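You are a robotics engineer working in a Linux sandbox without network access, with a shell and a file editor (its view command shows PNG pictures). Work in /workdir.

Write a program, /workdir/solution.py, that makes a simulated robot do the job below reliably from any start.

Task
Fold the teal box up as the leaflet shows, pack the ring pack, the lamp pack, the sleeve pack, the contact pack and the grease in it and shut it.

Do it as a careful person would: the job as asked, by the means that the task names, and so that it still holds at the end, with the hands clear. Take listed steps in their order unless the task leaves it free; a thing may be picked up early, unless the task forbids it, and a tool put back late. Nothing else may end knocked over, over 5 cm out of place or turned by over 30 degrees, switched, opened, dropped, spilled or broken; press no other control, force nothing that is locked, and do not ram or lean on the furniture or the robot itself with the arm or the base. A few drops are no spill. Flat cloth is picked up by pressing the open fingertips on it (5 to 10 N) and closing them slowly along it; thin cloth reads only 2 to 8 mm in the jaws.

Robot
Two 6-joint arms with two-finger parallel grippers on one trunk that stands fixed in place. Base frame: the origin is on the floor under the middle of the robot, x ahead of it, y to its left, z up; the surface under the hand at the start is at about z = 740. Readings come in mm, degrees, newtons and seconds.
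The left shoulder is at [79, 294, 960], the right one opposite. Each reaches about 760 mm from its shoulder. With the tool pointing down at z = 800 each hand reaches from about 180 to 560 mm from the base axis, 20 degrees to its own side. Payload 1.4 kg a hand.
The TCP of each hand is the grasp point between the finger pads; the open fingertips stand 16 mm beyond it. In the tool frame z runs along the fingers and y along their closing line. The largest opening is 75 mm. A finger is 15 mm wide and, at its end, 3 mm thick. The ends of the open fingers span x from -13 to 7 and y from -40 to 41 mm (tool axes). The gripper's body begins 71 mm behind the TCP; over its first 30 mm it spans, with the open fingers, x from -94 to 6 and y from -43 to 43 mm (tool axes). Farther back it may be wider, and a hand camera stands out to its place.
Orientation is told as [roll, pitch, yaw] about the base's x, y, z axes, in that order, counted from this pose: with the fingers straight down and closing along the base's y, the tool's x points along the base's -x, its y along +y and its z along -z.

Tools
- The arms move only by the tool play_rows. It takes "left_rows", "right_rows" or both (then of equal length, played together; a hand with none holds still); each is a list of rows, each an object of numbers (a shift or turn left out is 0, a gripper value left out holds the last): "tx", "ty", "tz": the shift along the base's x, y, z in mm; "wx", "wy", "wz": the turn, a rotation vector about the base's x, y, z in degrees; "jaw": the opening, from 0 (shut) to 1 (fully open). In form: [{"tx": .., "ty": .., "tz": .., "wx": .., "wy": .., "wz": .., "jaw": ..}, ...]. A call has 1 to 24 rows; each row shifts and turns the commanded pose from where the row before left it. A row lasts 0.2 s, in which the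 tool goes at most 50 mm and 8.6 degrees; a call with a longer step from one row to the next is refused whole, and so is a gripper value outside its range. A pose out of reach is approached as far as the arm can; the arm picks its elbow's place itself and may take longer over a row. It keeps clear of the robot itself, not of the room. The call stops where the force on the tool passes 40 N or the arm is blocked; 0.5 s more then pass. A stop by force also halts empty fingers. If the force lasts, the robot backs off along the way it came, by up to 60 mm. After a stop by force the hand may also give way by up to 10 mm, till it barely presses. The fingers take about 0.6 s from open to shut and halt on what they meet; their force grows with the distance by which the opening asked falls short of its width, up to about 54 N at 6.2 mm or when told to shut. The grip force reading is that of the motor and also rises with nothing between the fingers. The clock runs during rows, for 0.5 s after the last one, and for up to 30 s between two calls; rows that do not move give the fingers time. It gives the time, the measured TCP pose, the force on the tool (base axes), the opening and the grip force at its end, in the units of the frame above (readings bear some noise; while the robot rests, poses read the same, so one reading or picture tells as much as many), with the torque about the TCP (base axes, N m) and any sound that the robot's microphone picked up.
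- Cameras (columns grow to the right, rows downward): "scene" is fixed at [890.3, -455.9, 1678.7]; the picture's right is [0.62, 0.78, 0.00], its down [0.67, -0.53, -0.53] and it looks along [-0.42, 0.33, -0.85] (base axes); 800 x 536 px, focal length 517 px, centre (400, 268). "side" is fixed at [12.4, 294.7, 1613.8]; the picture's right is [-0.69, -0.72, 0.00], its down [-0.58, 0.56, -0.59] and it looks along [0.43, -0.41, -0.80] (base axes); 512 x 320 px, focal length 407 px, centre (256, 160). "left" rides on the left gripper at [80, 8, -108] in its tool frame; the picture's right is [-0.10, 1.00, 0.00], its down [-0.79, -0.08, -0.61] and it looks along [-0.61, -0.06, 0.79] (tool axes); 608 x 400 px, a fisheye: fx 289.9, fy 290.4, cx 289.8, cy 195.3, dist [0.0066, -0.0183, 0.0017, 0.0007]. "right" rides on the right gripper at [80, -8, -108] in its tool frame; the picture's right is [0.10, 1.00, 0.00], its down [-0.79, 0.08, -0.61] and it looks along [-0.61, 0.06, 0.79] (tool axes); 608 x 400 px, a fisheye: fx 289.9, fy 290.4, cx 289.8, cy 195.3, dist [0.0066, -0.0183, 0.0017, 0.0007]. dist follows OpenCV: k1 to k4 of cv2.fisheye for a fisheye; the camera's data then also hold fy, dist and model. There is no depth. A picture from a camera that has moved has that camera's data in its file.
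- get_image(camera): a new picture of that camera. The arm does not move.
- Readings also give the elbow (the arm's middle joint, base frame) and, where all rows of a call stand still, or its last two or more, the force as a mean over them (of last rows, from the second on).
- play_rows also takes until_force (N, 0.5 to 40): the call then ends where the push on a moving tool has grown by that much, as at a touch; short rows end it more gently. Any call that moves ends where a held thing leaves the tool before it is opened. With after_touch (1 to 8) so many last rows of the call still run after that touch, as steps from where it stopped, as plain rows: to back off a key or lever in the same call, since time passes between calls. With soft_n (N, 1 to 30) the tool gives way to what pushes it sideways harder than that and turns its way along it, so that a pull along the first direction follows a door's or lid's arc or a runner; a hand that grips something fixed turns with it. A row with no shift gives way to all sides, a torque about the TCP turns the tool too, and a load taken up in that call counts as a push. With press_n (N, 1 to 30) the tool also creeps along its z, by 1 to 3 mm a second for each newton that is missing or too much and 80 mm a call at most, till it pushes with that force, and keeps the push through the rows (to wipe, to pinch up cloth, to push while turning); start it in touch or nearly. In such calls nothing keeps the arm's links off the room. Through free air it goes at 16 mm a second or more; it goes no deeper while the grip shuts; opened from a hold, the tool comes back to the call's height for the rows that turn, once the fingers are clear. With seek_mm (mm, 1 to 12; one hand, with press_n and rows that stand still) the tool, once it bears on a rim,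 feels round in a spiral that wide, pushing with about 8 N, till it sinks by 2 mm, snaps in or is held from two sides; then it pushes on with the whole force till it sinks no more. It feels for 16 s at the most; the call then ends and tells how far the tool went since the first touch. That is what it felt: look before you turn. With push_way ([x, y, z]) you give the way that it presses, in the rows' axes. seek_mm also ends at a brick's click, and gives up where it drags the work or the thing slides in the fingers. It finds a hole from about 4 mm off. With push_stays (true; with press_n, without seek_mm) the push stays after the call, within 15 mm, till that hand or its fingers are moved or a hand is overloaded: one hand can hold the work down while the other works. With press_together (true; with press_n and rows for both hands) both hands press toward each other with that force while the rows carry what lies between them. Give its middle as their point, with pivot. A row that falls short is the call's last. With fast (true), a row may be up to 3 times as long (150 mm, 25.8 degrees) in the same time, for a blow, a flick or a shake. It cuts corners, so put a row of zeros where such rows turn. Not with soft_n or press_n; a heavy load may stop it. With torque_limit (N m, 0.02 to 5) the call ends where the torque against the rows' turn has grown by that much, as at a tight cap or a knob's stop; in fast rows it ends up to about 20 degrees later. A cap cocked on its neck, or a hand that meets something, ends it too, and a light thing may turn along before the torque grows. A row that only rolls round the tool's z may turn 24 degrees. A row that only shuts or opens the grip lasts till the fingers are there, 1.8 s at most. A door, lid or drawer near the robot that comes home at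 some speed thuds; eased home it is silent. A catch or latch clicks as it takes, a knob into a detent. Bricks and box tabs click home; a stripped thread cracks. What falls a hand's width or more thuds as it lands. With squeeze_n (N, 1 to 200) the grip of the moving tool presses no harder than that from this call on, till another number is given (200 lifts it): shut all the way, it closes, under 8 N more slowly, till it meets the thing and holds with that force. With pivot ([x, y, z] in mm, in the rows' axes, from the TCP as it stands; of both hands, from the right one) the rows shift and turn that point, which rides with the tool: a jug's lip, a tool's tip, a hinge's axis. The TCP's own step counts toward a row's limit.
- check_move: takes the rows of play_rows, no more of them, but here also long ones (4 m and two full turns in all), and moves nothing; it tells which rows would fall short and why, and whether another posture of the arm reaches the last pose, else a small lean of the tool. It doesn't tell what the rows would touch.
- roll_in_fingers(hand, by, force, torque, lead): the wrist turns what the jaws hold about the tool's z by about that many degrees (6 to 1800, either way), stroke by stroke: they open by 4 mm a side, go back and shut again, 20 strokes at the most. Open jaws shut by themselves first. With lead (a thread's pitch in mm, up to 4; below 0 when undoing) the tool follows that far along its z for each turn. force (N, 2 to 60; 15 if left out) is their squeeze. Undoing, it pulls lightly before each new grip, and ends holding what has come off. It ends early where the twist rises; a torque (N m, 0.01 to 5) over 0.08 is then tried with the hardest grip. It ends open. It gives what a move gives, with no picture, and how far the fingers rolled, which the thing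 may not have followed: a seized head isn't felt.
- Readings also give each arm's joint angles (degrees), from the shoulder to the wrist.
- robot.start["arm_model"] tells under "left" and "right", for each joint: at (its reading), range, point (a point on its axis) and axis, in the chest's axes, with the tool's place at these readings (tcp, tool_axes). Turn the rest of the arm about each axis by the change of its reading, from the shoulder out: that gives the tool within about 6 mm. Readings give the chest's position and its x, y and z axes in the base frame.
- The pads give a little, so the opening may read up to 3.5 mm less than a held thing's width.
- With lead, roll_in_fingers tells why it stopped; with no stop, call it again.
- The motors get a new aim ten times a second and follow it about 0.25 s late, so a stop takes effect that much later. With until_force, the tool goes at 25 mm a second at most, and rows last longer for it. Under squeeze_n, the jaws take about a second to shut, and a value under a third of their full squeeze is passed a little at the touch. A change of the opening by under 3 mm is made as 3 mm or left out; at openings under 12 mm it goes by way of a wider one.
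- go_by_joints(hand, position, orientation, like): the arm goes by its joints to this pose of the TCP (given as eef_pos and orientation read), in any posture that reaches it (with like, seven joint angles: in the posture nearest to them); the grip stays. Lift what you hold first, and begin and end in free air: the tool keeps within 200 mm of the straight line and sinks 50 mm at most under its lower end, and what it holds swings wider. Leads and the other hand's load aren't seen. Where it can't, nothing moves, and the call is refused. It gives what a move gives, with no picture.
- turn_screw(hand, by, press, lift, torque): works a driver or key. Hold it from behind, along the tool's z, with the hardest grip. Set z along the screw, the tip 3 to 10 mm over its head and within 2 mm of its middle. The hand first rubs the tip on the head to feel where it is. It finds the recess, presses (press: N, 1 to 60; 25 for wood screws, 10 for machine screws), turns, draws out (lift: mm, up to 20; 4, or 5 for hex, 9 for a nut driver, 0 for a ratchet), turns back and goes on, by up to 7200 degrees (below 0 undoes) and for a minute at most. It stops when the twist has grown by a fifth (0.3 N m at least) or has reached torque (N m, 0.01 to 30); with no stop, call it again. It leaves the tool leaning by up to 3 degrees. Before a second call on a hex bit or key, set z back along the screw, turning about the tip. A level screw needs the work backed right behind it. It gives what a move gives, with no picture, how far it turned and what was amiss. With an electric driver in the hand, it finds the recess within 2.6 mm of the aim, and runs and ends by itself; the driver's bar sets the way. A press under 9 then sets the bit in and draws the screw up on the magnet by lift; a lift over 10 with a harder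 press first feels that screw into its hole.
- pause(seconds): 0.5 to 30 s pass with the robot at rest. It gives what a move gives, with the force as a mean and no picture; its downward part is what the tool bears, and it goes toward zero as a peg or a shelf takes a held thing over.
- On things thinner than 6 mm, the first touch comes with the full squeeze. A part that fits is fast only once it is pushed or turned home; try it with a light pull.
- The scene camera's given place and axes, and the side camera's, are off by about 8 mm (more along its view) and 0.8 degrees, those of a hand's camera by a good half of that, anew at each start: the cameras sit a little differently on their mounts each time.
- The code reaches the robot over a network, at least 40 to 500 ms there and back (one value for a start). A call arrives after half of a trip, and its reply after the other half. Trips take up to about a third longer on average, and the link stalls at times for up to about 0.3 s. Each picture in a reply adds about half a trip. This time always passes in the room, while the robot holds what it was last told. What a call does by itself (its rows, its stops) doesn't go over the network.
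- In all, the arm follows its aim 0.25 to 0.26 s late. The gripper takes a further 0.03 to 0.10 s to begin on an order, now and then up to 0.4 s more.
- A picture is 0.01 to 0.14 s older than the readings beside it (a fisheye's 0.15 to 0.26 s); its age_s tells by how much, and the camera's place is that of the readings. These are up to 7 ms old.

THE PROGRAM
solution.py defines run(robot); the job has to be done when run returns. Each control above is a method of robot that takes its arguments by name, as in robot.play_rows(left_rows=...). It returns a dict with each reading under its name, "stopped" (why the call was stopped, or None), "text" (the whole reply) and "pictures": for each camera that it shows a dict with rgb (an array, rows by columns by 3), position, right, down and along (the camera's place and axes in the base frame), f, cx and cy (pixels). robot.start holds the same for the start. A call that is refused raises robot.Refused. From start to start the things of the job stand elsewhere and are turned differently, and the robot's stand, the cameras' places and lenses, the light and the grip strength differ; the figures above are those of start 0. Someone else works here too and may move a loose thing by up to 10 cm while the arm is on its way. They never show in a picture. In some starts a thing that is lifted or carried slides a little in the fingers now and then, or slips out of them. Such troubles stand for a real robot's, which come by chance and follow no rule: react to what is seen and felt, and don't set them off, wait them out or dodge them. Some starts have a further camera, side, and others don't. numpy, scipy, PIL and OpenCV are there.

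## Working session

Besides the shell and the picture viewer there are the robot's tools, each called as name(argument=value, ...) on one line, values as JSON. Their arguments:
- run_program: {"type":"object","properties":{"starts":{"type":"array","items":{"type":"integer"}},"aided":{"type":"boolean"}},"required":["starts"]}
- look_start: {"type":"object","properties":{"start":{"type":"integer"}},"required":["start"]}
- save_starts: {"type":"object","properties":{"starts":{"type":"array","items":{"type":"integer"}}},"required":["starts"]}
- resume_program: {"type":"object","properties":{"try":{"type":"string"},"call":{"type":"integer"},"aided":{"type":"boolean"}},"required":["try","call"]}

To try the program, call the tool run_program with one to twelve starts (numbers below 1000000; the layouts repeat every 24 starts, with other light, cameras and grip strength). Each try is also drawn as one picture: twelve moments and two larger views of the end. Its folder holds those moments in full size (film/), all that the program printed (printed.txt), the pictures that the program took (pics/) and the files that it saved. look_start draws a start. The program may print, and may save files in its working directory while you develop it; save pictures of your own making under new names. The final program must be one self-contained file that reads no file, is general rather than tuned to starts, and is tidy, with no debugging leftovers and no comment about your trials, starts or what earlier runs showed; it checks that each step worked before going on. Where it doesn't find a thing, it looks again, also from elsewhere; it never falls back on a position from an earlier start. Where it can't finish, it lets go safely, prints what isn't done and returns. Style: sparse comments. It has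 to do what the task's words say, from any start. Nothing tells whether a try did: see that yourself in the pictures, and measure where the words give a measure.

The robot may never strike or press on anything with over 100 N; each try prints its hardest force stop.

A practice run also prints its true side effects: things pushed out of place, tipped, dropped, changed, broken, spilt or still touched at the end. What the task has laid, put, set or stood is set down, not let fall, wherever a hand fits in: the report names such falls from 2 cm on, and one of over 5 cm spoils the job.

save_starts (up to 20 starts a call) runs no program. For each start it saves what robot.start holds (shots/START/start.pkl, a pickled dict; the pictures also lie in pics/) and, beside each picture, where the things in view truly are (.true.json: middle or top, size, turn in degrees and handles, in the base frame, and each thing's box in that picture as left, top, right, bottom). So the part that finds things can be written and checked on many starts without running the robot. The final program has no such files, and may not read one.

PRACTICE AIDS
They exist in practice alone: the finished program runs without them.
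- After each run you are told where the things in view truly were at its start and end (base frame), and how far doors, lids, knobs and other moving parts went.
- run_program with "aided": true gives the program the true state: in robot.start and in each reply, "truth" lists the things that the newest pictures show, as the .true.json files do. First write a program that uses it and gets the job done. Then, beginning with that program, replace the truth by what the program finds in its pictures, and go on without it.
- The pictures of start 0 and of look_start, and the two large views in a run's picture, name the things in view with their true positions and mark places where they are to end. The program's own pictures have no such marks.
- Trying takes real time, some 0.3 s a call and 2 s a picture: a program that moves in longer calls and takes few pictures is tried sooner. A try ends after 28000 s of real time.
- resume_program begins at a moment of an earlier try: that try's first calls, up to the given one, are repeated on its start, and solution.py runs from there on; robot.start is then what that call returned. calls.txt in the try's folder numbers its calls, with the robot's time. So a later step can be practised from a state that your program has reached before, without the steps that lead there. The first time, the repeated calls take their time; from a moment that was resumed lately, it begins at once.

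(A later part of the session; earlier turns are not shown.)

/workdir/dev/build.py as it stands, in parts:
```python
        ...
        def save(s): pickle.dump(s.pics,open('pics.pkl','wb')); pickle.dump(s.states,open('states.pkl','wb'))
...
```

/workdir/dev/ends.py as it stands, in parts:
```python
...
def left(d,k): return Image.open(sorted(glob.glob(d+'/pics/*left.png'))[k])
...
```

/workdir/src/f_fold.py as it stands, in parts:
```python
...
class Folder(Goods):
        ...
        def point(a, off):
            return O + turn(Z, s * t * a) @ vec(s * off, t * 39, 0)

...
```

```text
truly, at the end (base frame, mm): teal box middle [406.0, -26.0, 741.0], turned -151.0 degrees; ring pack middle [467.0, -34.0, 753.0], turned -61.0 degrees; teal box inside top [407.0, -28.0, 743.0], turned -151.0 degrees; sleeve pack middle [440.0, 30.0, 753.0], turned -61.0 degrees; grease middle [386.0, -80.0, 754.0], turned -42.0 degrees; green patch plug middle [382.0, 339.0, 745.0], turned -78.0 degrees; green patch lead middle [287.0, 261.0, 743.0]; blue patch plug middle [374.0, 384.0, 746.0], turned -78.0 degrees; green patch plug middle [405.0, 227.0, 745.0], turned -78.0 degrees; blue patch lead middle [255.0, 418.0, 743.0]; teal box wall top middle [366.0, 47.0, 795.0], turned to 78.9 degrees (shut 90.0, open 0.0); teal box left front ear middle [429.0, 82.0, 768.0], turned to 89.6 degrees (shut 90.0, open 0.0); teal box front wall middle [364.0, 50.0, 768.0], turned to 89.6 degrees (shut 90.0, open 0.0); teal box inner wall middle [367.0, 44.0, 770.0], turned to 100.2 degrees (shut 90.0, open 0.0); teal box lid flap middle [370.0, 40.0, 771.0], turned to 87.3 degrees (shut 90.0, open 0.0); teal box right front ear middle [302.0, 12.0, 768.0], turned to 89.6 degrees (shut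 90.0, open 0.0)
truly, parts that move: teal box right side turns from 90 (shut) to 0 (open) degrees: 0 at the start, 0 to 145.5 on the way, 89.6 at the end; teal box right back ear turns from 90 (shut) to 0 (open) degrees: 0 at the start, -20 to 172 on the way, 93.9 at the end; teal box right front ear turns from 90 (shut) to 0 (open) degrees: -0 at the start, -21.1 to 139.7 on the way, 89.6 at the end; teal box back wall turns from 90 (shut) to 0 (open) degrees: -0 at the start, -2.7 to 90.6 on the way, 90.4 at the end; teal box right lid wing turns from 90 (shut) to 0 (open) degrees: 0 at the start, 0 to 172 on the way, 98 at the end; teal box front wall turns from 90 (shut) to 0 (open) degrees: -0 at the start, -0.1 to 90.5 on the way, 89.6 at the end; teal box lid turns from 90 (shut) to 0 (open) degrees: 0 at the start, -1.6 to 92.5 on the way, 92.5 at the end; teal box lid flap turns from 90 (shut) to 0 (open) degrees: 0 at the start, 0 to 134.1 on the way, 87.3 at the end

start 430: the program ran to its end; ended at 1021 s after 571 calls; force stops 0; side effects: none; picture: runs/086_start430/film.png
truly, at the start (base frame, mm): teal box middle [514.0, -161.0, 741.0], turned 175.0 degrees; ring pack middle [541.0, 224.0, 750.0], turned 53.0 degrees; teal box inside top [514.0, -162.0, 743.0], turned 175.0 degrees; lamp pack middle [420.0, 229.0, 751.0], turned 116.0 degrees; sleeve pack middle [346.0, 43.0, 750.0], turned 21.0 degrees; contact pack middle [543.0, 108.0, 749.0], turned -44.0 degrees; grease middle [313.0, 160.0, 750.0], turned 113.0 degrees; teal box right side middle [386.0, -150.0, 741.0], turned to 0.0 degrees (shut 90.0, open 0.0); teal box right front ear middle [396.0, -38.0, 741.0], turned to -0.0 degrees (shut 90.0,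 open 0.0); teal box right back ear middle [377.0, -262.0, 741.0], turned to 0.0 degrees (shut 90.0, open 0.0); teal box front wall middle [523.0, -48.0, 741.0], turned to -0.0 degrees (shut 90.0, open 0.0); teal box wall top middle [526.0, -18.0, 741.0], turned to -0.0 degrees (shut 90.0, open 0.0); teal box inner wall middle [528.0, 11.0, 741.0], turned to -0.0 degrees (shut 90.0, open 0.0); teal box back wall middle [505.0, -274.0, 741.0], turned to -0.0 degrees (shut 90.0, open 0.0); teal box right lid wing middle [378.0, -375.0, 741.0], turned to 0.0 degrees (shut 90.0, open 0.0); green patch plug middle [405.0, 369.0, 745.0], turned -78.0 degrees
truly, at the end (base frame, mm): teal box middle [369.0, 97.0, 741.0], turned -142.0 degrees; ring pack middle [437.0, 102.0, 753.0], turned -52.0 degrees; teal box inside top [370.0, 96.0, 743.0], turned -142.0 degrees; lamp pack middle [356.0, 106.0, 754.0], turned 130.0 degrees; sleeve pack middle [398.0, 154.0, 753.0], turned -53.0 degrees; contact pack middle [310.0, 72.0, 752.0], turned -51.0 degrees; grease middle [362.0, 30.0, 753.0], turned -171.0 degrees; teal box left front ear middle [375.0, 208.0, 769.0], turned to 89.6 degrees (shut 90.0, open 0.0); teal box wall top middle [317.0, 163.0, 795.0], turned to 80.8 degrees (shut 90.0, open 0.0); green patch plug middle [405.0, 369.0, 745.0], turned -78.0 degrees; teal box front wall middle [315.0, 165.0, 768.0], turned to 89.5 degrees (shut 90.0, open 0.0); teal box inner wall middle [320.0, 160.0, 770.0], turned to 98.3 degrees (shut 90.0, open 0.0); green patch lead middle [287.0, 403.0, 743.0]; teal box left side middle [449.0, 160.0, 768.0], turned to 89.0 degrees (shut 90.0, open 0.0); teal box left lid wing middle [510.0, 71.0, 864.0], turned to 97.8 degrees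 (shut 90.0, open 0.0); teal box lid flap middle [438.0, 10.0, 950.0], turned to 68.8 degrees (shut 90.0, open 0.0)
truly, parts that move: teal box right side turns from 90 (shut) to 0 (open) degrees: 0 at the start, -0.2 to 147.7 on the way, 88.7 at the end; teal box right front ear turns from 90 (shut) to 0 (open) degrees: -0 at the start, -26.9 to 138.5 on the way, 89.6 at the end; teal box right back ear turns from 90 (shut) to 0 (open) degrees: 0 at the start, -25.8 to 172 on the way, 94 at the end; teal box front wall turns from 90 (shut) to 0 (open) degrees: -0 at the start, -0.2 to 90.6 on the way, 89.5 at the end; teal box wall top turns from 90 (shut) to 0 (open) degrees: -0 at the start, -0.2 to 96.9 on the way, 80.8 at the end; teal box inner wall turns from 90 (shut) to 0 (open) degrees: -0 at the start, -0 to 109.9 on the way, 98.3 at the end; teal box back wall turns from 90 (shut) to 0 (open) degrees: -0 at the start, -3.2 to 90.6 on the way, 43.6 at the end; teal box right lid wing turns from 90 (shut) to 0 (open) degrees: 0 at the start, 0 to 172 on the way, 87.2 at the end
shutting the lid: lost sight of the box
shutting the lid: lost sight of the box
shutting the lid: lost sight of the box
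Not done: shutting the lid (it failed every time), and all that comes after it.

start 431: the program ran to its end; ended at 714 s after 395 calls; force stops 0; side effects: none; picture: runs/086_start431/film.png
truly, at the start (base frame, mm): teal box middle [524.0, -259.0, 741.0], turned -159.0 degrees; ring pack middle [572.0, 129.0, 750.0], turned -44.0 degrees; teal box inside top [524.0, -260.0, 743.0], turned -159.0 degrees; lamp pack middle [429.0, 34.0, 751.0], turned -78.0 degrees; sleeve pack middle [474.0, 209.0, 750.0], turned -60.0 degrees; contact pack middle [358.0, 97.0, 749.0], turned -143.0 degrees; grease middle [261.0, 178.0, 750.0], turned -34.0 degrees; teal box right front ear middle [364.0, -200.0, 741.0], turned to -0.0 degrees (shut 90.0, open 0.0); blue patch lead middle [255.0, 489.0, 743.0]; teal box wall top middle [472.0, -125.0, 741.0], turned to -0.0 degrees (shut 90.0, open 0.0); teal box inner wall middle [462.0, -98.0, 741.0], turned to -0.0 degrees (shut 90.0, open 0.0); teal box front wall middle [483.0, -153.0, 741.0], turned to -0.0 degrees (shut 90.0, open 0.0); blue patch plug middle [374.0, 455.0, 746.0], turned -78.0 degrees; teal box right side middle [404.0, -305.0, 741.0], turned to 0.0 degrees (shut 90.0, open 0.0); green patch plug middle [382.0, 410.0, 745.0], turned -78.0 degrees; green patch lead middle [287.0, 332.0, 743.0]
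truly, at the end (base frame, mm): teal box middle [408.0, -27.0, 741.0], turned -150.0 degrees; ring pack middle [468.0, -35.0, 753.0], turned -59.0 degrees; teal box inside top [409.0, -29.0, 743.0], turned -150.0 degrees; lamp pack middle [395.0, -9.0, 754.0], turned -59.0 degrees; sleeve pack middle [439.0, 30.0, 753.0], turned -59.0 degrees; contact pack middle [341.0, -27.0, 752.0], turned -60.0 degrees; grease middle [385.0, -82.0, 754.0], turned -14.0 degrees; green patch lead middle [287.0, 332.0, 743.0]; green patch plug middle [405.0, 298.0, 745.0], turned -78.0 degrees; green patch plug middle [382.0, 410.0, 745.0], turned -78.0 degrees; blue patch plug middle [374.0, 455.0, 746.0], turned -78.0 degrees; blue patch lead middle [255.0, 489.0, 743.0]; teal box wall top middle [367.0, 45.0, 795.0], turned to 80.6 degrees (shut 90.0, open 0.0); teal box left front ear middle [430.0, 81.0, 768.0], turned to 89.6 degrees (shut 90.0, open 0.0); teal box front wall middle [365.0, 48.0, 768.0], turned to 89.5 degrees (shut 90.0, open 0.0); teal box inner wall middle [369.0, 42.0, 770.0], turned to 98.5 degrees (shut 90.0, open 0.0)
truly, parts that move: teal box right front ear turns from 90 (shut) to 0 (open) degrees: -0 at the start, -27.2 to 139.2 on the way, 89.6 at the end; teal box wall top turns from 90 (shut) to 0 (open) degrees: -0 at the start, -0.6 to 97.2 on the way, 80.6 at the end; teal box inner wall turns from 90 (shut) to 0 (open) degrees: -0 at the start, -0.4 to 108.8 on the way, 98.5 at the end; teal box front wall turns from 90 (shut) to 0 (open) degrees: -0 at the start, -0.6 to 90.5 on the way, 89.5 at the end; teal box right side turns from 90 (shut) to 0 (open) degrees: 0 at the start, -0.1 to 147.7 on the way, 89.6 at the end; teal box right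 back ear turns from 90 (shut) to 0 (open) degrees: 0 at the start, -26.3 to 172 on the way, 93.9 at the end; teal box right lid wing turns from 90 (shut) to 0 (open) degrees: 0 at the start, 0 to 172 on the way, 99.2 at the end; teal box back wall turns from 90 (shut) to 0 (open) degrees: -0 at the start, -2.9 to 90.6 on the way, 89.9 at the end
```

```bash
cd /workdir; for s in 427 430; do echo "== $s"; ls runs/086_start$s/pics | grep png | tail -90 | tr '\n' ' '; echo; done; head -3 runs/086_start427/calls.txt
```

```text
== 427
401_left.png 403_left.png 406_left.png 418_left.png 420_left.png 423_left.png 434_left.png 436_left.png 439_left.png 448_left.png 451_left.png 462_left.png 464_left.png 467_left.png 469_left.png 471_left.png 473_left.png 475_left.png 477_left.png 479_left.png 481_left.png 483_left.png 489_right.png 493_left.png 497_left.png 500_left.png 502_left.png 504_left.png 506_left.png 508_left.png 510_left.png 512_left.png 515_left.png 518_left.png 520_left.png 522_left.png 524_left.png 526_left.png 528_left.png 531_left.png 534_left.png 537_left.png 539_left.png 541_left.png 543_left.png 545_left.png 547_left.png 549_left.png 552_left.png 559_left.png 561_left.png 564_left.png 566_left.png 568_left.png 570_left.png 572_left.png 574_left.png 576_left.png 578_left.png 588_left.png 591_right.png 594_left.png 597_left.png 600_left.png 603_left.png 605_left.png 607_left.png 609_left.png 611_left.png 613_left.png 615_left.png 617_left.png 619_left.png 629_left.png 632_right.png 635_left.png 638_left.png 642_left.png 646_left.png 648_left.png 650_left.png 652_left.png 654_left.png 656_left.png 658_left.png 660_left.png 662_left.png 664_left.png 674_left.png 677_right.png 
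== 430
000_side.png 002_left.png 003_right.png 006_left.png 007_right.png 010_left.png 011_right.png 013_left.png 014_right.png 019_left.png 036_right.png 038_left.png 044_right.png 046_left.png 060_right.png 065_left.png 078_left.png 084_right.png 086_left.png 100_right.png 105_left.png 116_left.png 122_right.png 124_left.png 129_right.png 144_right.png 146_right.png 160_right.png 166_right.png 172_right.png 180_left.png 186_left.png 189_right.png 218_left.png 220_left.png 227_right.png 238_right.png 241_right.png 252_right.png 255_right.png 266_right.png 269_right.png 284_right.png 295_right.png 309_left.png 311_left.png 318_right.png 330_left.png 332_left.png 335_left.png 346_left.png 348_left.png 352_left.png 363_left.png 365_left.png 368_left.png 380_left.png 382_left.png 385_left.png 398_left.png 400_left.png 403_left.png 414_left.png 416_left.png 459_left.png 461_left.png 484_left.png 486_left.png 488_left.png 499_left.png 502_right.png 505_left.png 507_left.png 513_right.png 517_left.png 541_left.png 543_left.png 545_left.png 556_left.png 559_right.png 562_left.png 564_left.png 570_right.png 574_left.png 598_left.png 600_left.png 602_left.png 612_left.png 616_right.png 618_right.png 
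1 2.8 s play_rows
2 2.9 s get_image
3 3.2 s get_image
```

View /workdir/runs/086_start427/film.png

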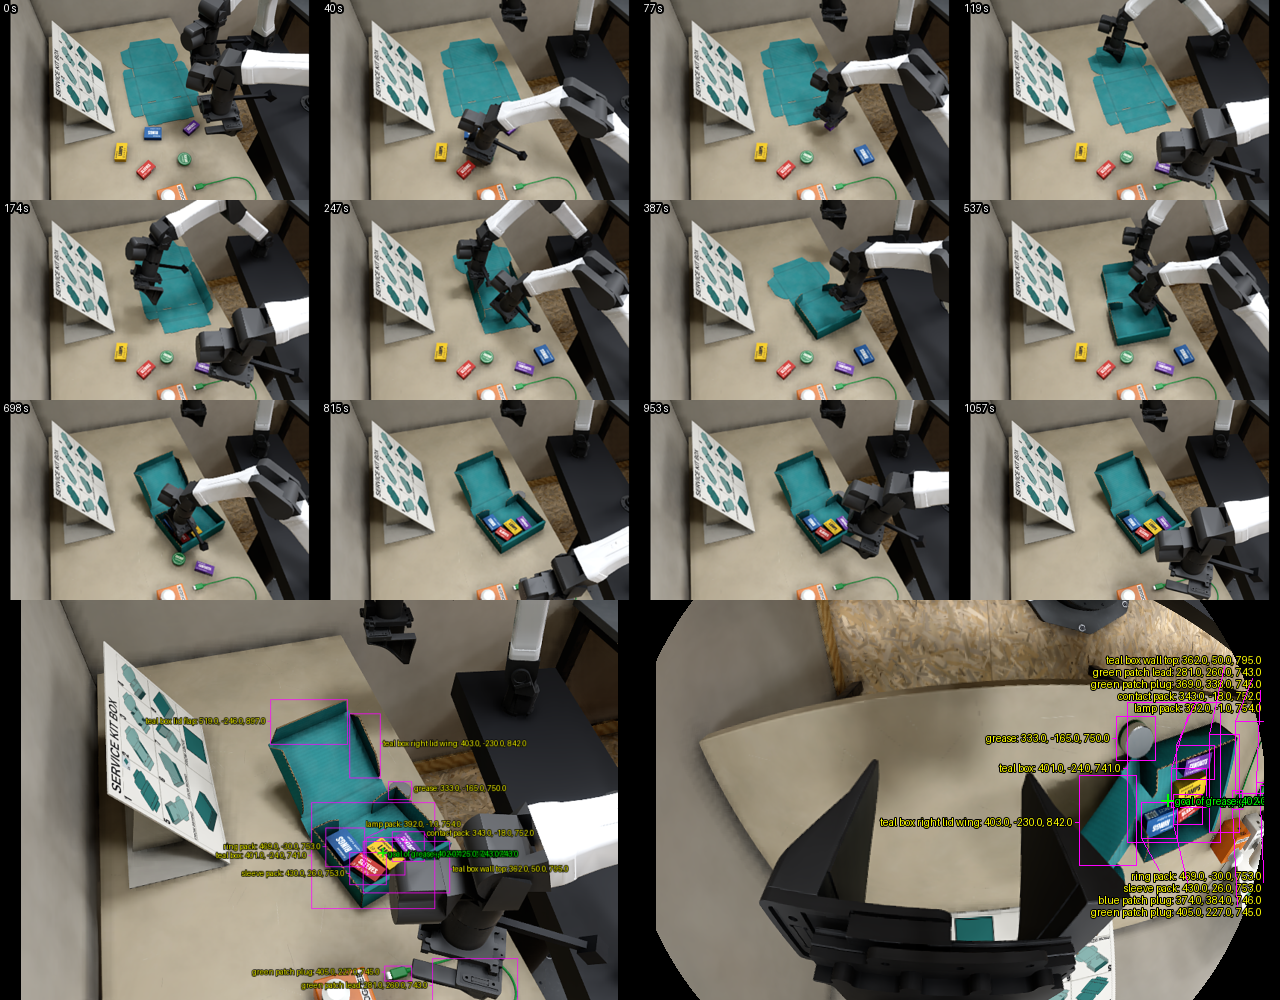

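View /workdir/runs/086_start430/film.png

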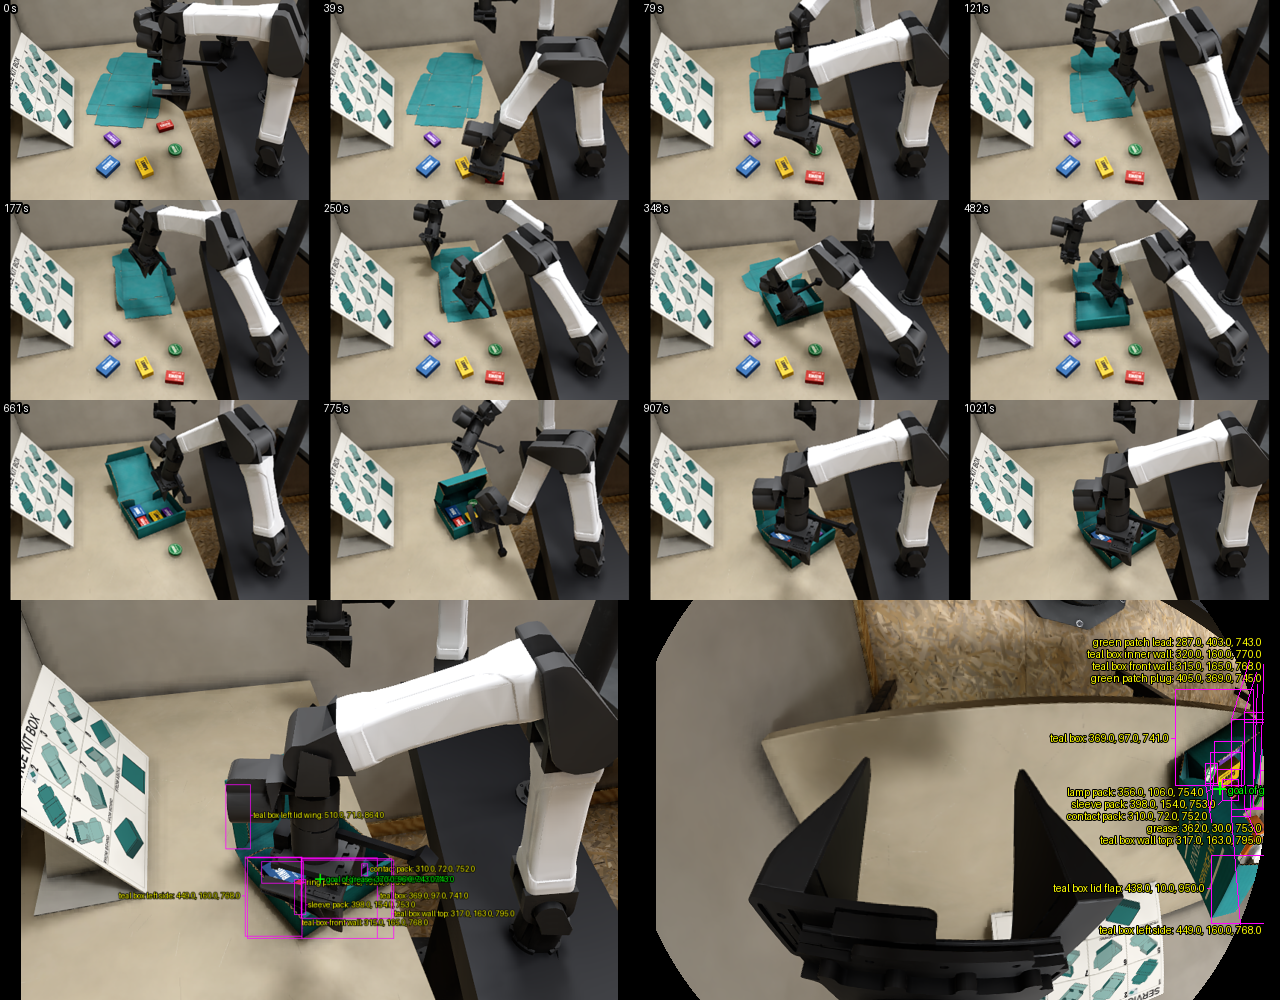

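```bash
cd /workdir; cat > dev/sheet.py <<'E'
import glob,sys
from PIL import Image,ImageDraw
d,name,*ns=sys.argv[1:]
fs=[glob.glob(f'/workdir/runs/{d}/pics/{int(n):03d}_*.png')[0] for n in ns]
w,h=456,300; c=3 if len(fs)<=9 else 4
S=Image.new('RGB',(w*c,h*((len(fs)+c-1)//c)))
for i,f in enumerate(fs):
    im=Image.open(f).convert('RGB').resize((w,h),Image.LANCZOS); ImageDraw.Draw(im).text((4,4),f.split('/')[-1],fill='yellow'); S.paste(im,(i%c*w,i//c*h))
S.save('/workdir/view/'+name)
E
python3 dev/sheet.py 086_start427 a.png 439 448 451 462 464 467 469 471 473 483 489 493 497 500 512 515
python3 dev/sheet.py 086_start430 b.png 414 416 459 461 484 486 488 499 502 505 507 513
awk '$1>=400 && $1<=440' runs/086_start427/calls.txt | tr '\n' ';' | sed 's/play_rows/p/g;s/get_image/IMG/g'; echo; awk '$1>=370 && $1<=470' runs/086_start430/calls.txt | tr '\n' ';' | sed 's/play_rows/p/g;s/get_image/IMG/g'
```

```text
400 750.1 s p;401 750.3 s IMG;402 751.6 s p;403 752.8 s p;404 753.6 s p;405 756.9 s p;406 758.3 s p;407 762.4 s p;408 763.6 s p;409 765.5 s p;410 767.9 s p;411 769.8 s p;412 769.9 s IMG;413 771.4 s p;414 771.6 s IMG;415 773.9 s p;416 774.0 s IMG;417 776.3 s p;418 776.4 s IMG;419 778.5 s p;420 778.7 s IMG;421 781.4 s p;422 781.5 s IMG;423 784.5 s p;424 784.6 s IMG;425 787.0 s p;426 787.1 s IMG;427 788.8 s p;428 789.0 s IMG;429 790.4 s p;430 790.5 s IMG;431 792.0 s p;432 792.1 s IMG;433 795.8 s p;434 797.4 s p;435 799.0 s p;436 802.7 s p;437 805.0 s p;438 805.1 s IMG;439 807.4 s p;440 809.4 s p;
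370 692.9 s p;371 695.6 s p;372 698.3 s p;373 701.4 s p;374 703.4 s p;375 704.8 s p;376 706.5 s p;377 707.8 s p;378 708.8 s p;379 710.2 s p;380 711.7 s p;381 712.6 s p;382 713.8 s p;383 714.9 s p;384 716.9 s p;385 718.0 s p;386 720.2 s p;387 721.5 s p;388 722.6 s p;389 725.4 s p;390 726.9 s p;391 728.1 s p;392 729.2 s p;393 731.1 s p;394 732.1 s p;395 734.4 s p;396 735.9 s p;397 736.9 s p;398 739.8 s p;399 741.2 s p;400 742.1 s p;401 743.5 s p;402 744.6 s p;403 746.7 s p;404 747.7 s p;405 753.2 s p;406 754.5 s p;407 756.9 s p;408 759.0 s p;409 759.1 s IMG;410 760.6 s p;411 760.8 s IMG;412 762.8 s p;413 765.0 s p;414 767.7 s p;415 770.3 s p;416 773.4 s p;417 775.4 s p;418 776.8 s p;419 778.5 s p;420 779.8 s p;421 780.9 s p;422 782.3 s p;423 783.2 s p;424 784.7 s p;425 786.2 s p;426 787.5 s p;427 789.3 s p;428 790.4 s p;429 795.7 s p;430 799.5 s p;431 802.0 s p;432 804.1 s p;433 804.2 s IMG;434 805.8 s p;435 805.9 s IMG;436 807.6 s p;437 807.8 s IMG;438 809.1 s p;439 810.5 s p;440 811.6 s p;441 813.1 s p;442 815.5 s p;443 816.4 s go_by_joints;444 817.3 s p;445 818.1 s go_by_joints;446 820.4 s p;447 820.6 s IMG;448 822.7 s p;449 825.8 s p;450 826.0 s IMG;451 829.0 s p;452 830.8 s p;453 831.0 s IMG;454 832.6 s p;455 832.7 s IMG;456 835.4 s p;457 837.0 s p;458 838.7 s p;459 841.4 s p;460 843.6 s p;461 843.8 s IMG;462 845.8 s p;463 847.6 s p;464 850.5 s p;465 850.6 s IMG;466 852.6 s p;467 854.9 s p;468 857.7 s p;469 860.3 s p;470 863.4 s p;
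```

View /workdir/view/a.png

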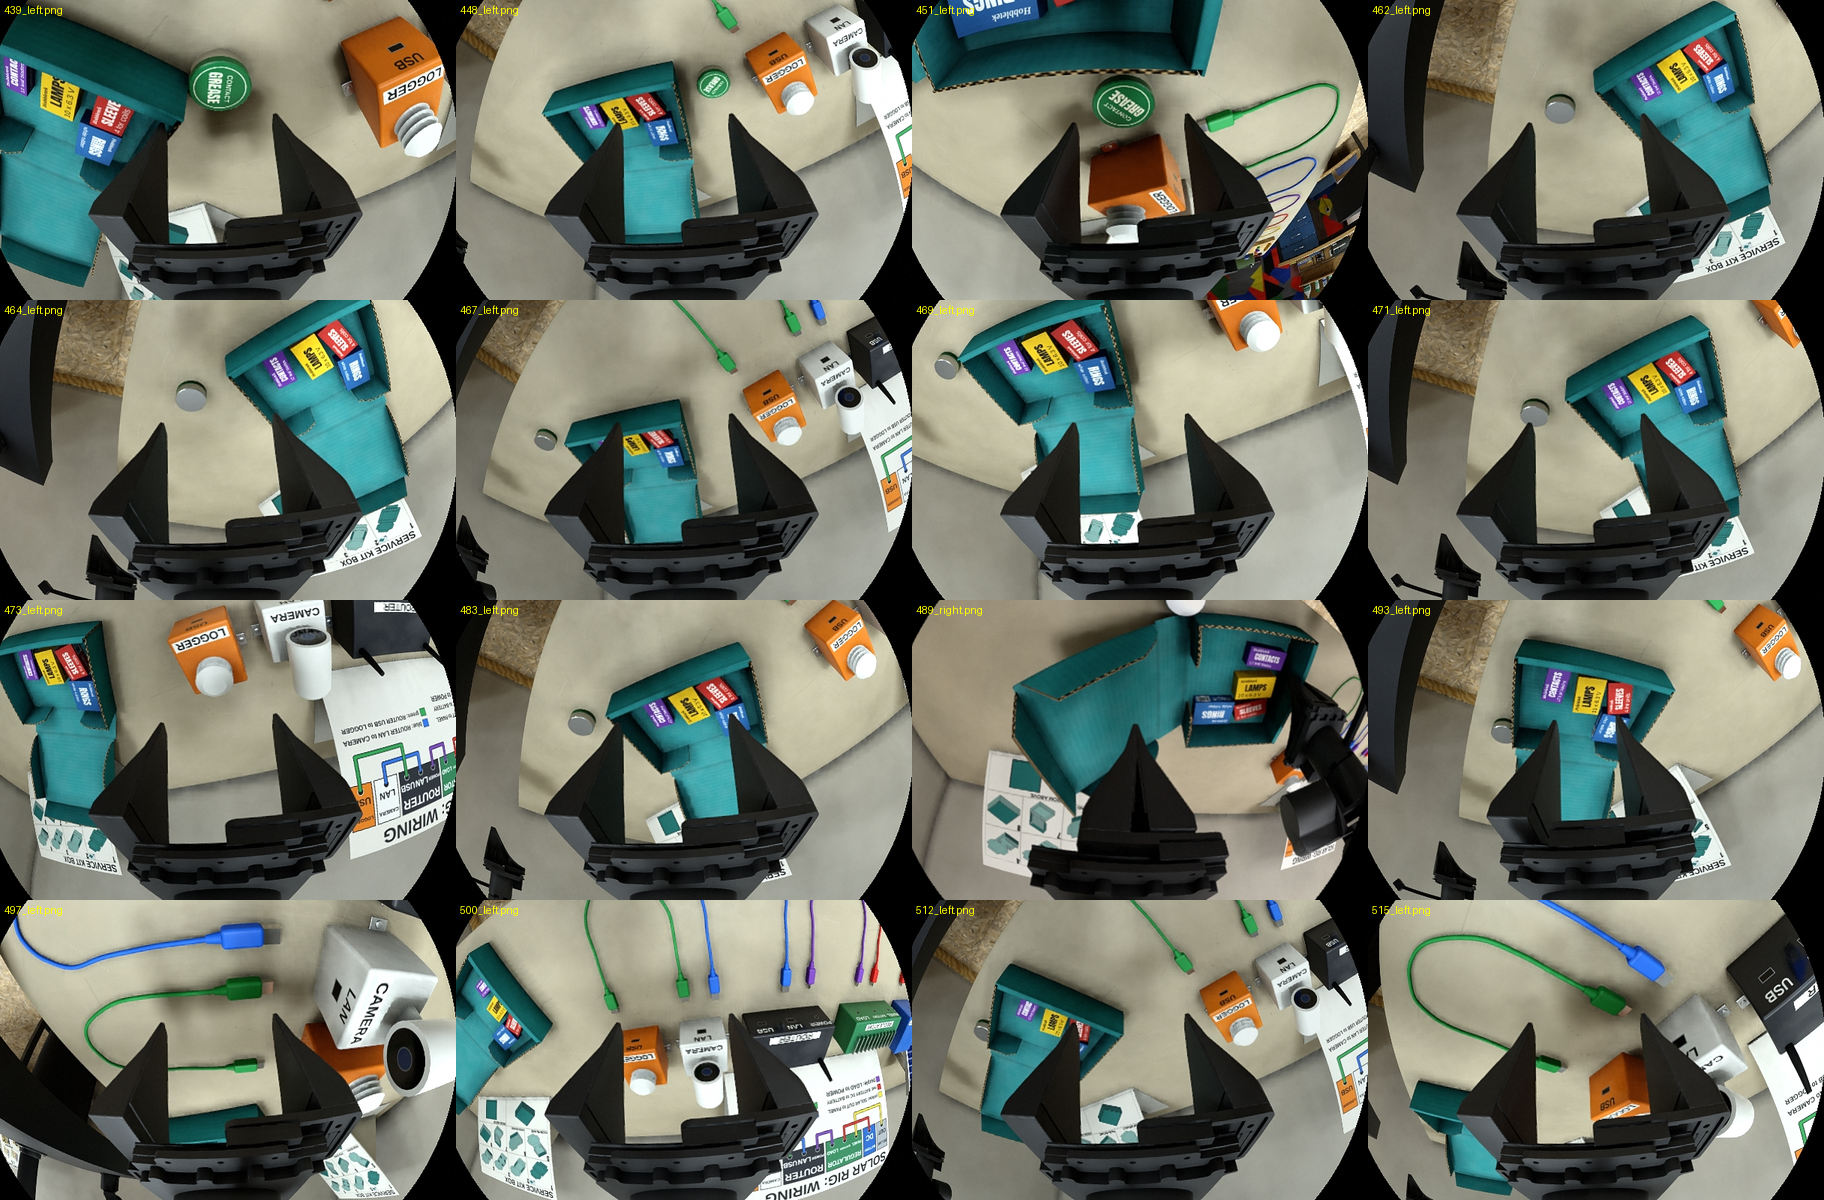

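View /workdir/view/b.png

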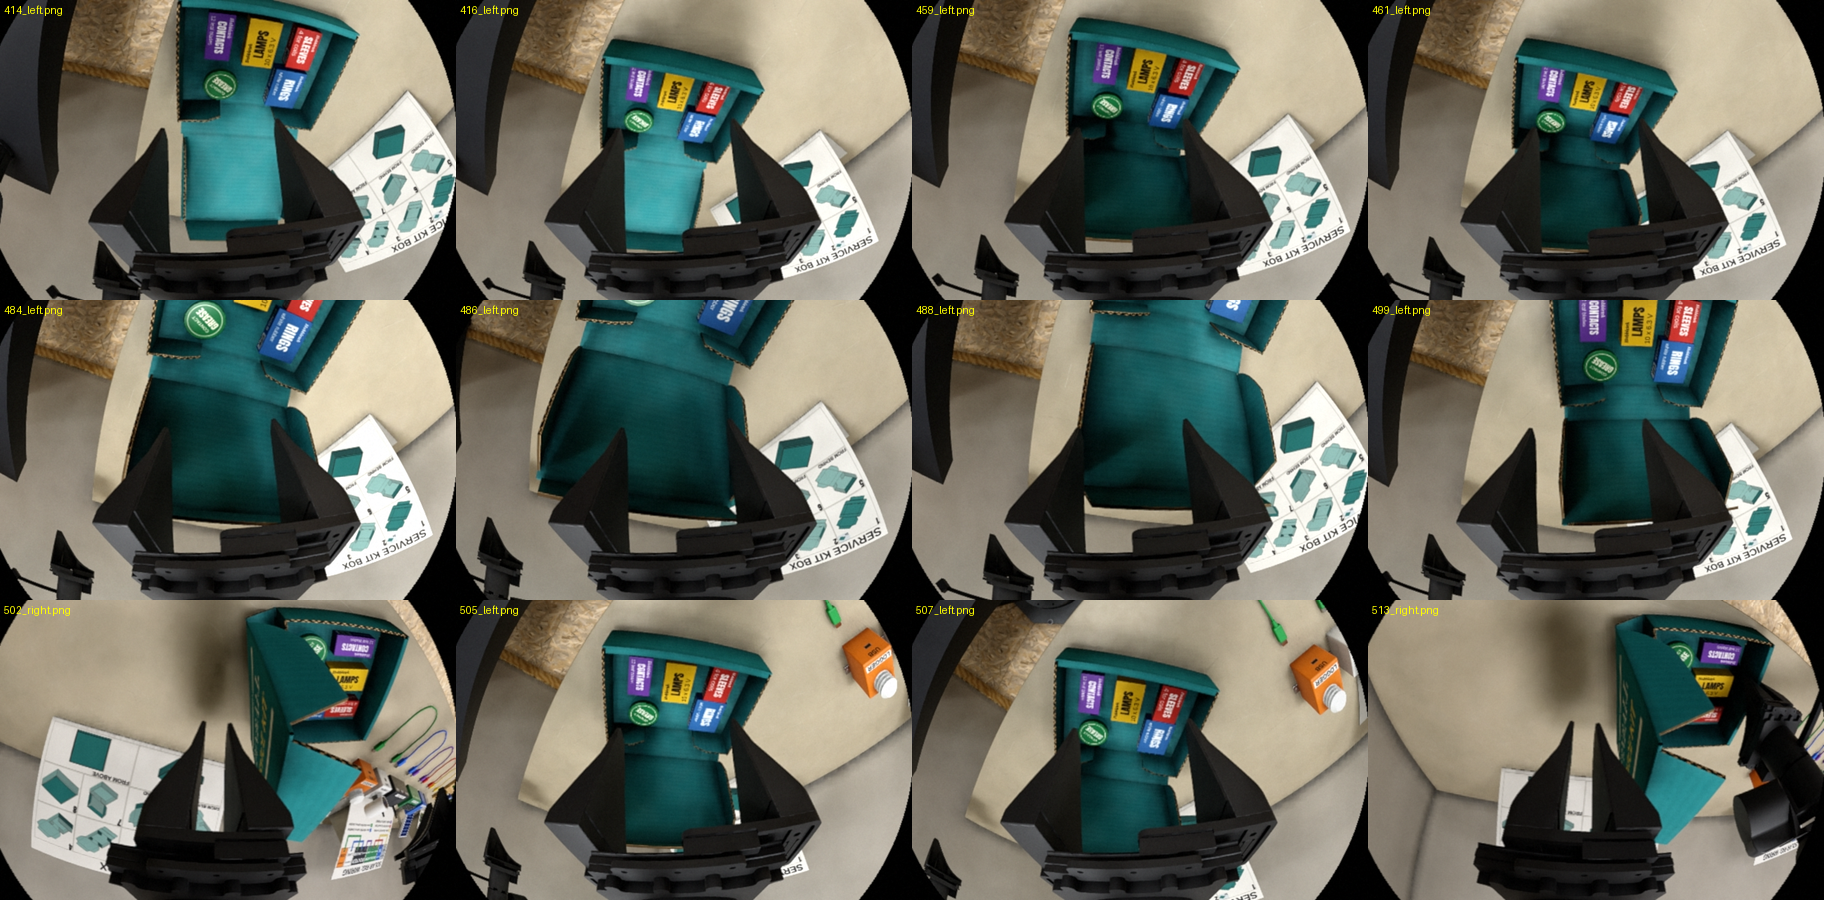

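```bash
cd /workdir; awk '/^== 22/{f=1} f' runs/084_start370/out.txt | cut -c1-150; python3 - <<'E'
from PIL import Image
import glob
fs=['runs/086_start430/pics/414_left.png','runs/086_start430/pics/416_left.png','runs/086_start430/pics/459_left.png',sorted(glob.glob('runs/086_start429/pics/*left.png'))[-3]]
S=Image.new('RGB',(1600,1600))
for i,f in enumerate(fs): S.paste(Image.open(f).convert('RGB').crop((140,0,500,360)).resize((800,800),Image.LANCZOS).point(lambda v:int(255*(v/255)**.65)),(i%2*800,i//2*800))
S.resize((1300,1300)).save('view/a.png')
E
ls runs/086_start430/film
```

```text
== 22 shutting the lid after #381 real 47
#382 look t=727 l[25 -108 172] e[1 -1 -3] F[-1 3 0] o75/0 | 
 fit left ok 183/0 e[-0.1 -0.7 0.7] T:72/87 I:101/93
#384 shut t=730 l[11 -125 116] e[1 0 -4] F[0 2 2] o70/0 | 
#385 shut t=732 l[11 -89 45] e[1 -1 -1] F[0 -3 1] o70/0 | la=389,4,754 sl=439,31,753
#386 slip_under_lid t=735 r[127 247 144] e[2 0 -1] F[-2 3 0] o0/43 | gr=383,-79,754
#387 slip_under_lid t=737 r[66 229 25] e[4 -1 0] F[2 -2 2] o0/43 | Lid=5
#388 shut t=740 r[36 133 171] e[1 2 -2] F[-2 2 -1] o0/43 | 406,-24,211 Lid=10 ri=470,-31,753 la=393,3,754 sl=441,32,753 co=342,-25,752 gr=390,-80,754
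#389 shut t=742 l[11 -87 46] e[1 1 0] F[0 -1 0] o70/0 r[13 50 178] e[-2 6 1] F[-1 3 0] o0/43 | 407,-24,211 Lid=21 sl=442,32,753
#390 shut t=744 r[9 8 144] e[-3 0 7] F[7 -1 2] o0/43 | Lid=45
#391 shut t=745 l[13 -127 70] e[3 -2 -5] F[1 -1 -3] o70/0 | Lid=46
#392 tuck t=747 r[11 0 117] e[-1 0 3] F[6 -1 1] o0/43 | 406,-24,210 Lid=57
#393 tuck t=748 r[13 1 102] e[1 -1 3] F[6 -1 3] o0/43 | Lid=64
#394 tuck t=749 r[13 1 99] e[1 -2 3] F[-1 1 3] o0/43 | Lid=66
#395 tuck t=750 l[10 -93 73] e[0 -3 -3] F[-1 0 -1] o70/0 | Flap=69
#396 tuck t=752 l[11 -79 66] e[1 -11 -10] F[-1 -1 0] o70/0 | Flap=91
#397 tuck t=753 l[11 -66 68] e[1 -10 -8] F[1 -3 0] o70/0 | 407,-25,210 T=86 Flap=105 ri=471,-33,753 la=394,1,754 sl=443,30,753 co=343,-26,752 gr=390,-
#398 tuck t=754 r[12 0 88] e[0 6 17] F[2 5 8] o0/43 | 408,-24,210 Lid=73 la=395,2,754 sl=444,31,753 co=343,-25,752 gr=390,-81,753
#399 tuck t=755 r[13 -2 59] e[1 4 -1] F[-1 0 2] o0/43 | 410,-30,210 Lid=91 Flap=89 ri=474,-37,753 la=397,-3,754 sl=446,26,753 co=345,-30,752 gr=393,-8
#400 tuck t=757 l[9 -138 98] e[-1 2 -2] F[-2 2 -2] o70/0 | B=88
#401 tuck t=758 r[13 -3 53] e[1 5 -3] F[0 1 5] o0/43 | R=90 B=90 Lid=92 Flap=88
#402 shut t=764 r[14 -3 52] e[2 6 -4] F[1 2 12] o0/42 | ri=473,-37,753
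#403 shut t=767 r[18 -4 156] e[3 -1 -6] F[1 -2 -2] o0/43 | 410,-29,210 Lid=93 Flap=87
#404 park t=769 r[280 299 189] e[0 0 -1] F[-4 5 1] o0/43 | 
#405 look t=771 l[22 -69 175] e[1 -1 0] F[1 -2 -1] o70/0 | 
 fit left ok 265/1 e[-2.7 -1.5 -0.3] T:72/86 I:101/93
#407 is_shut t=773 l[21 -69 175] e[0 0 0] F[0 -3 -1] o70/0 | 
#409 park t=776 l[-98 -324 187] e[-1 2 -3] F[-3 2 0] o70/0 r[286 285 188] e[0 0 -2] F[-2 1 1] o0/43 | 
DONE real 50.150292285283406
00_0s.png
01_39s.png
02_79s.png
03_121s.png
04_177s.png
05_250s.png
06_348s.png
07_482s.png
08_661s.png
09_775s.png
10_907s.png
11_1021s.png
```

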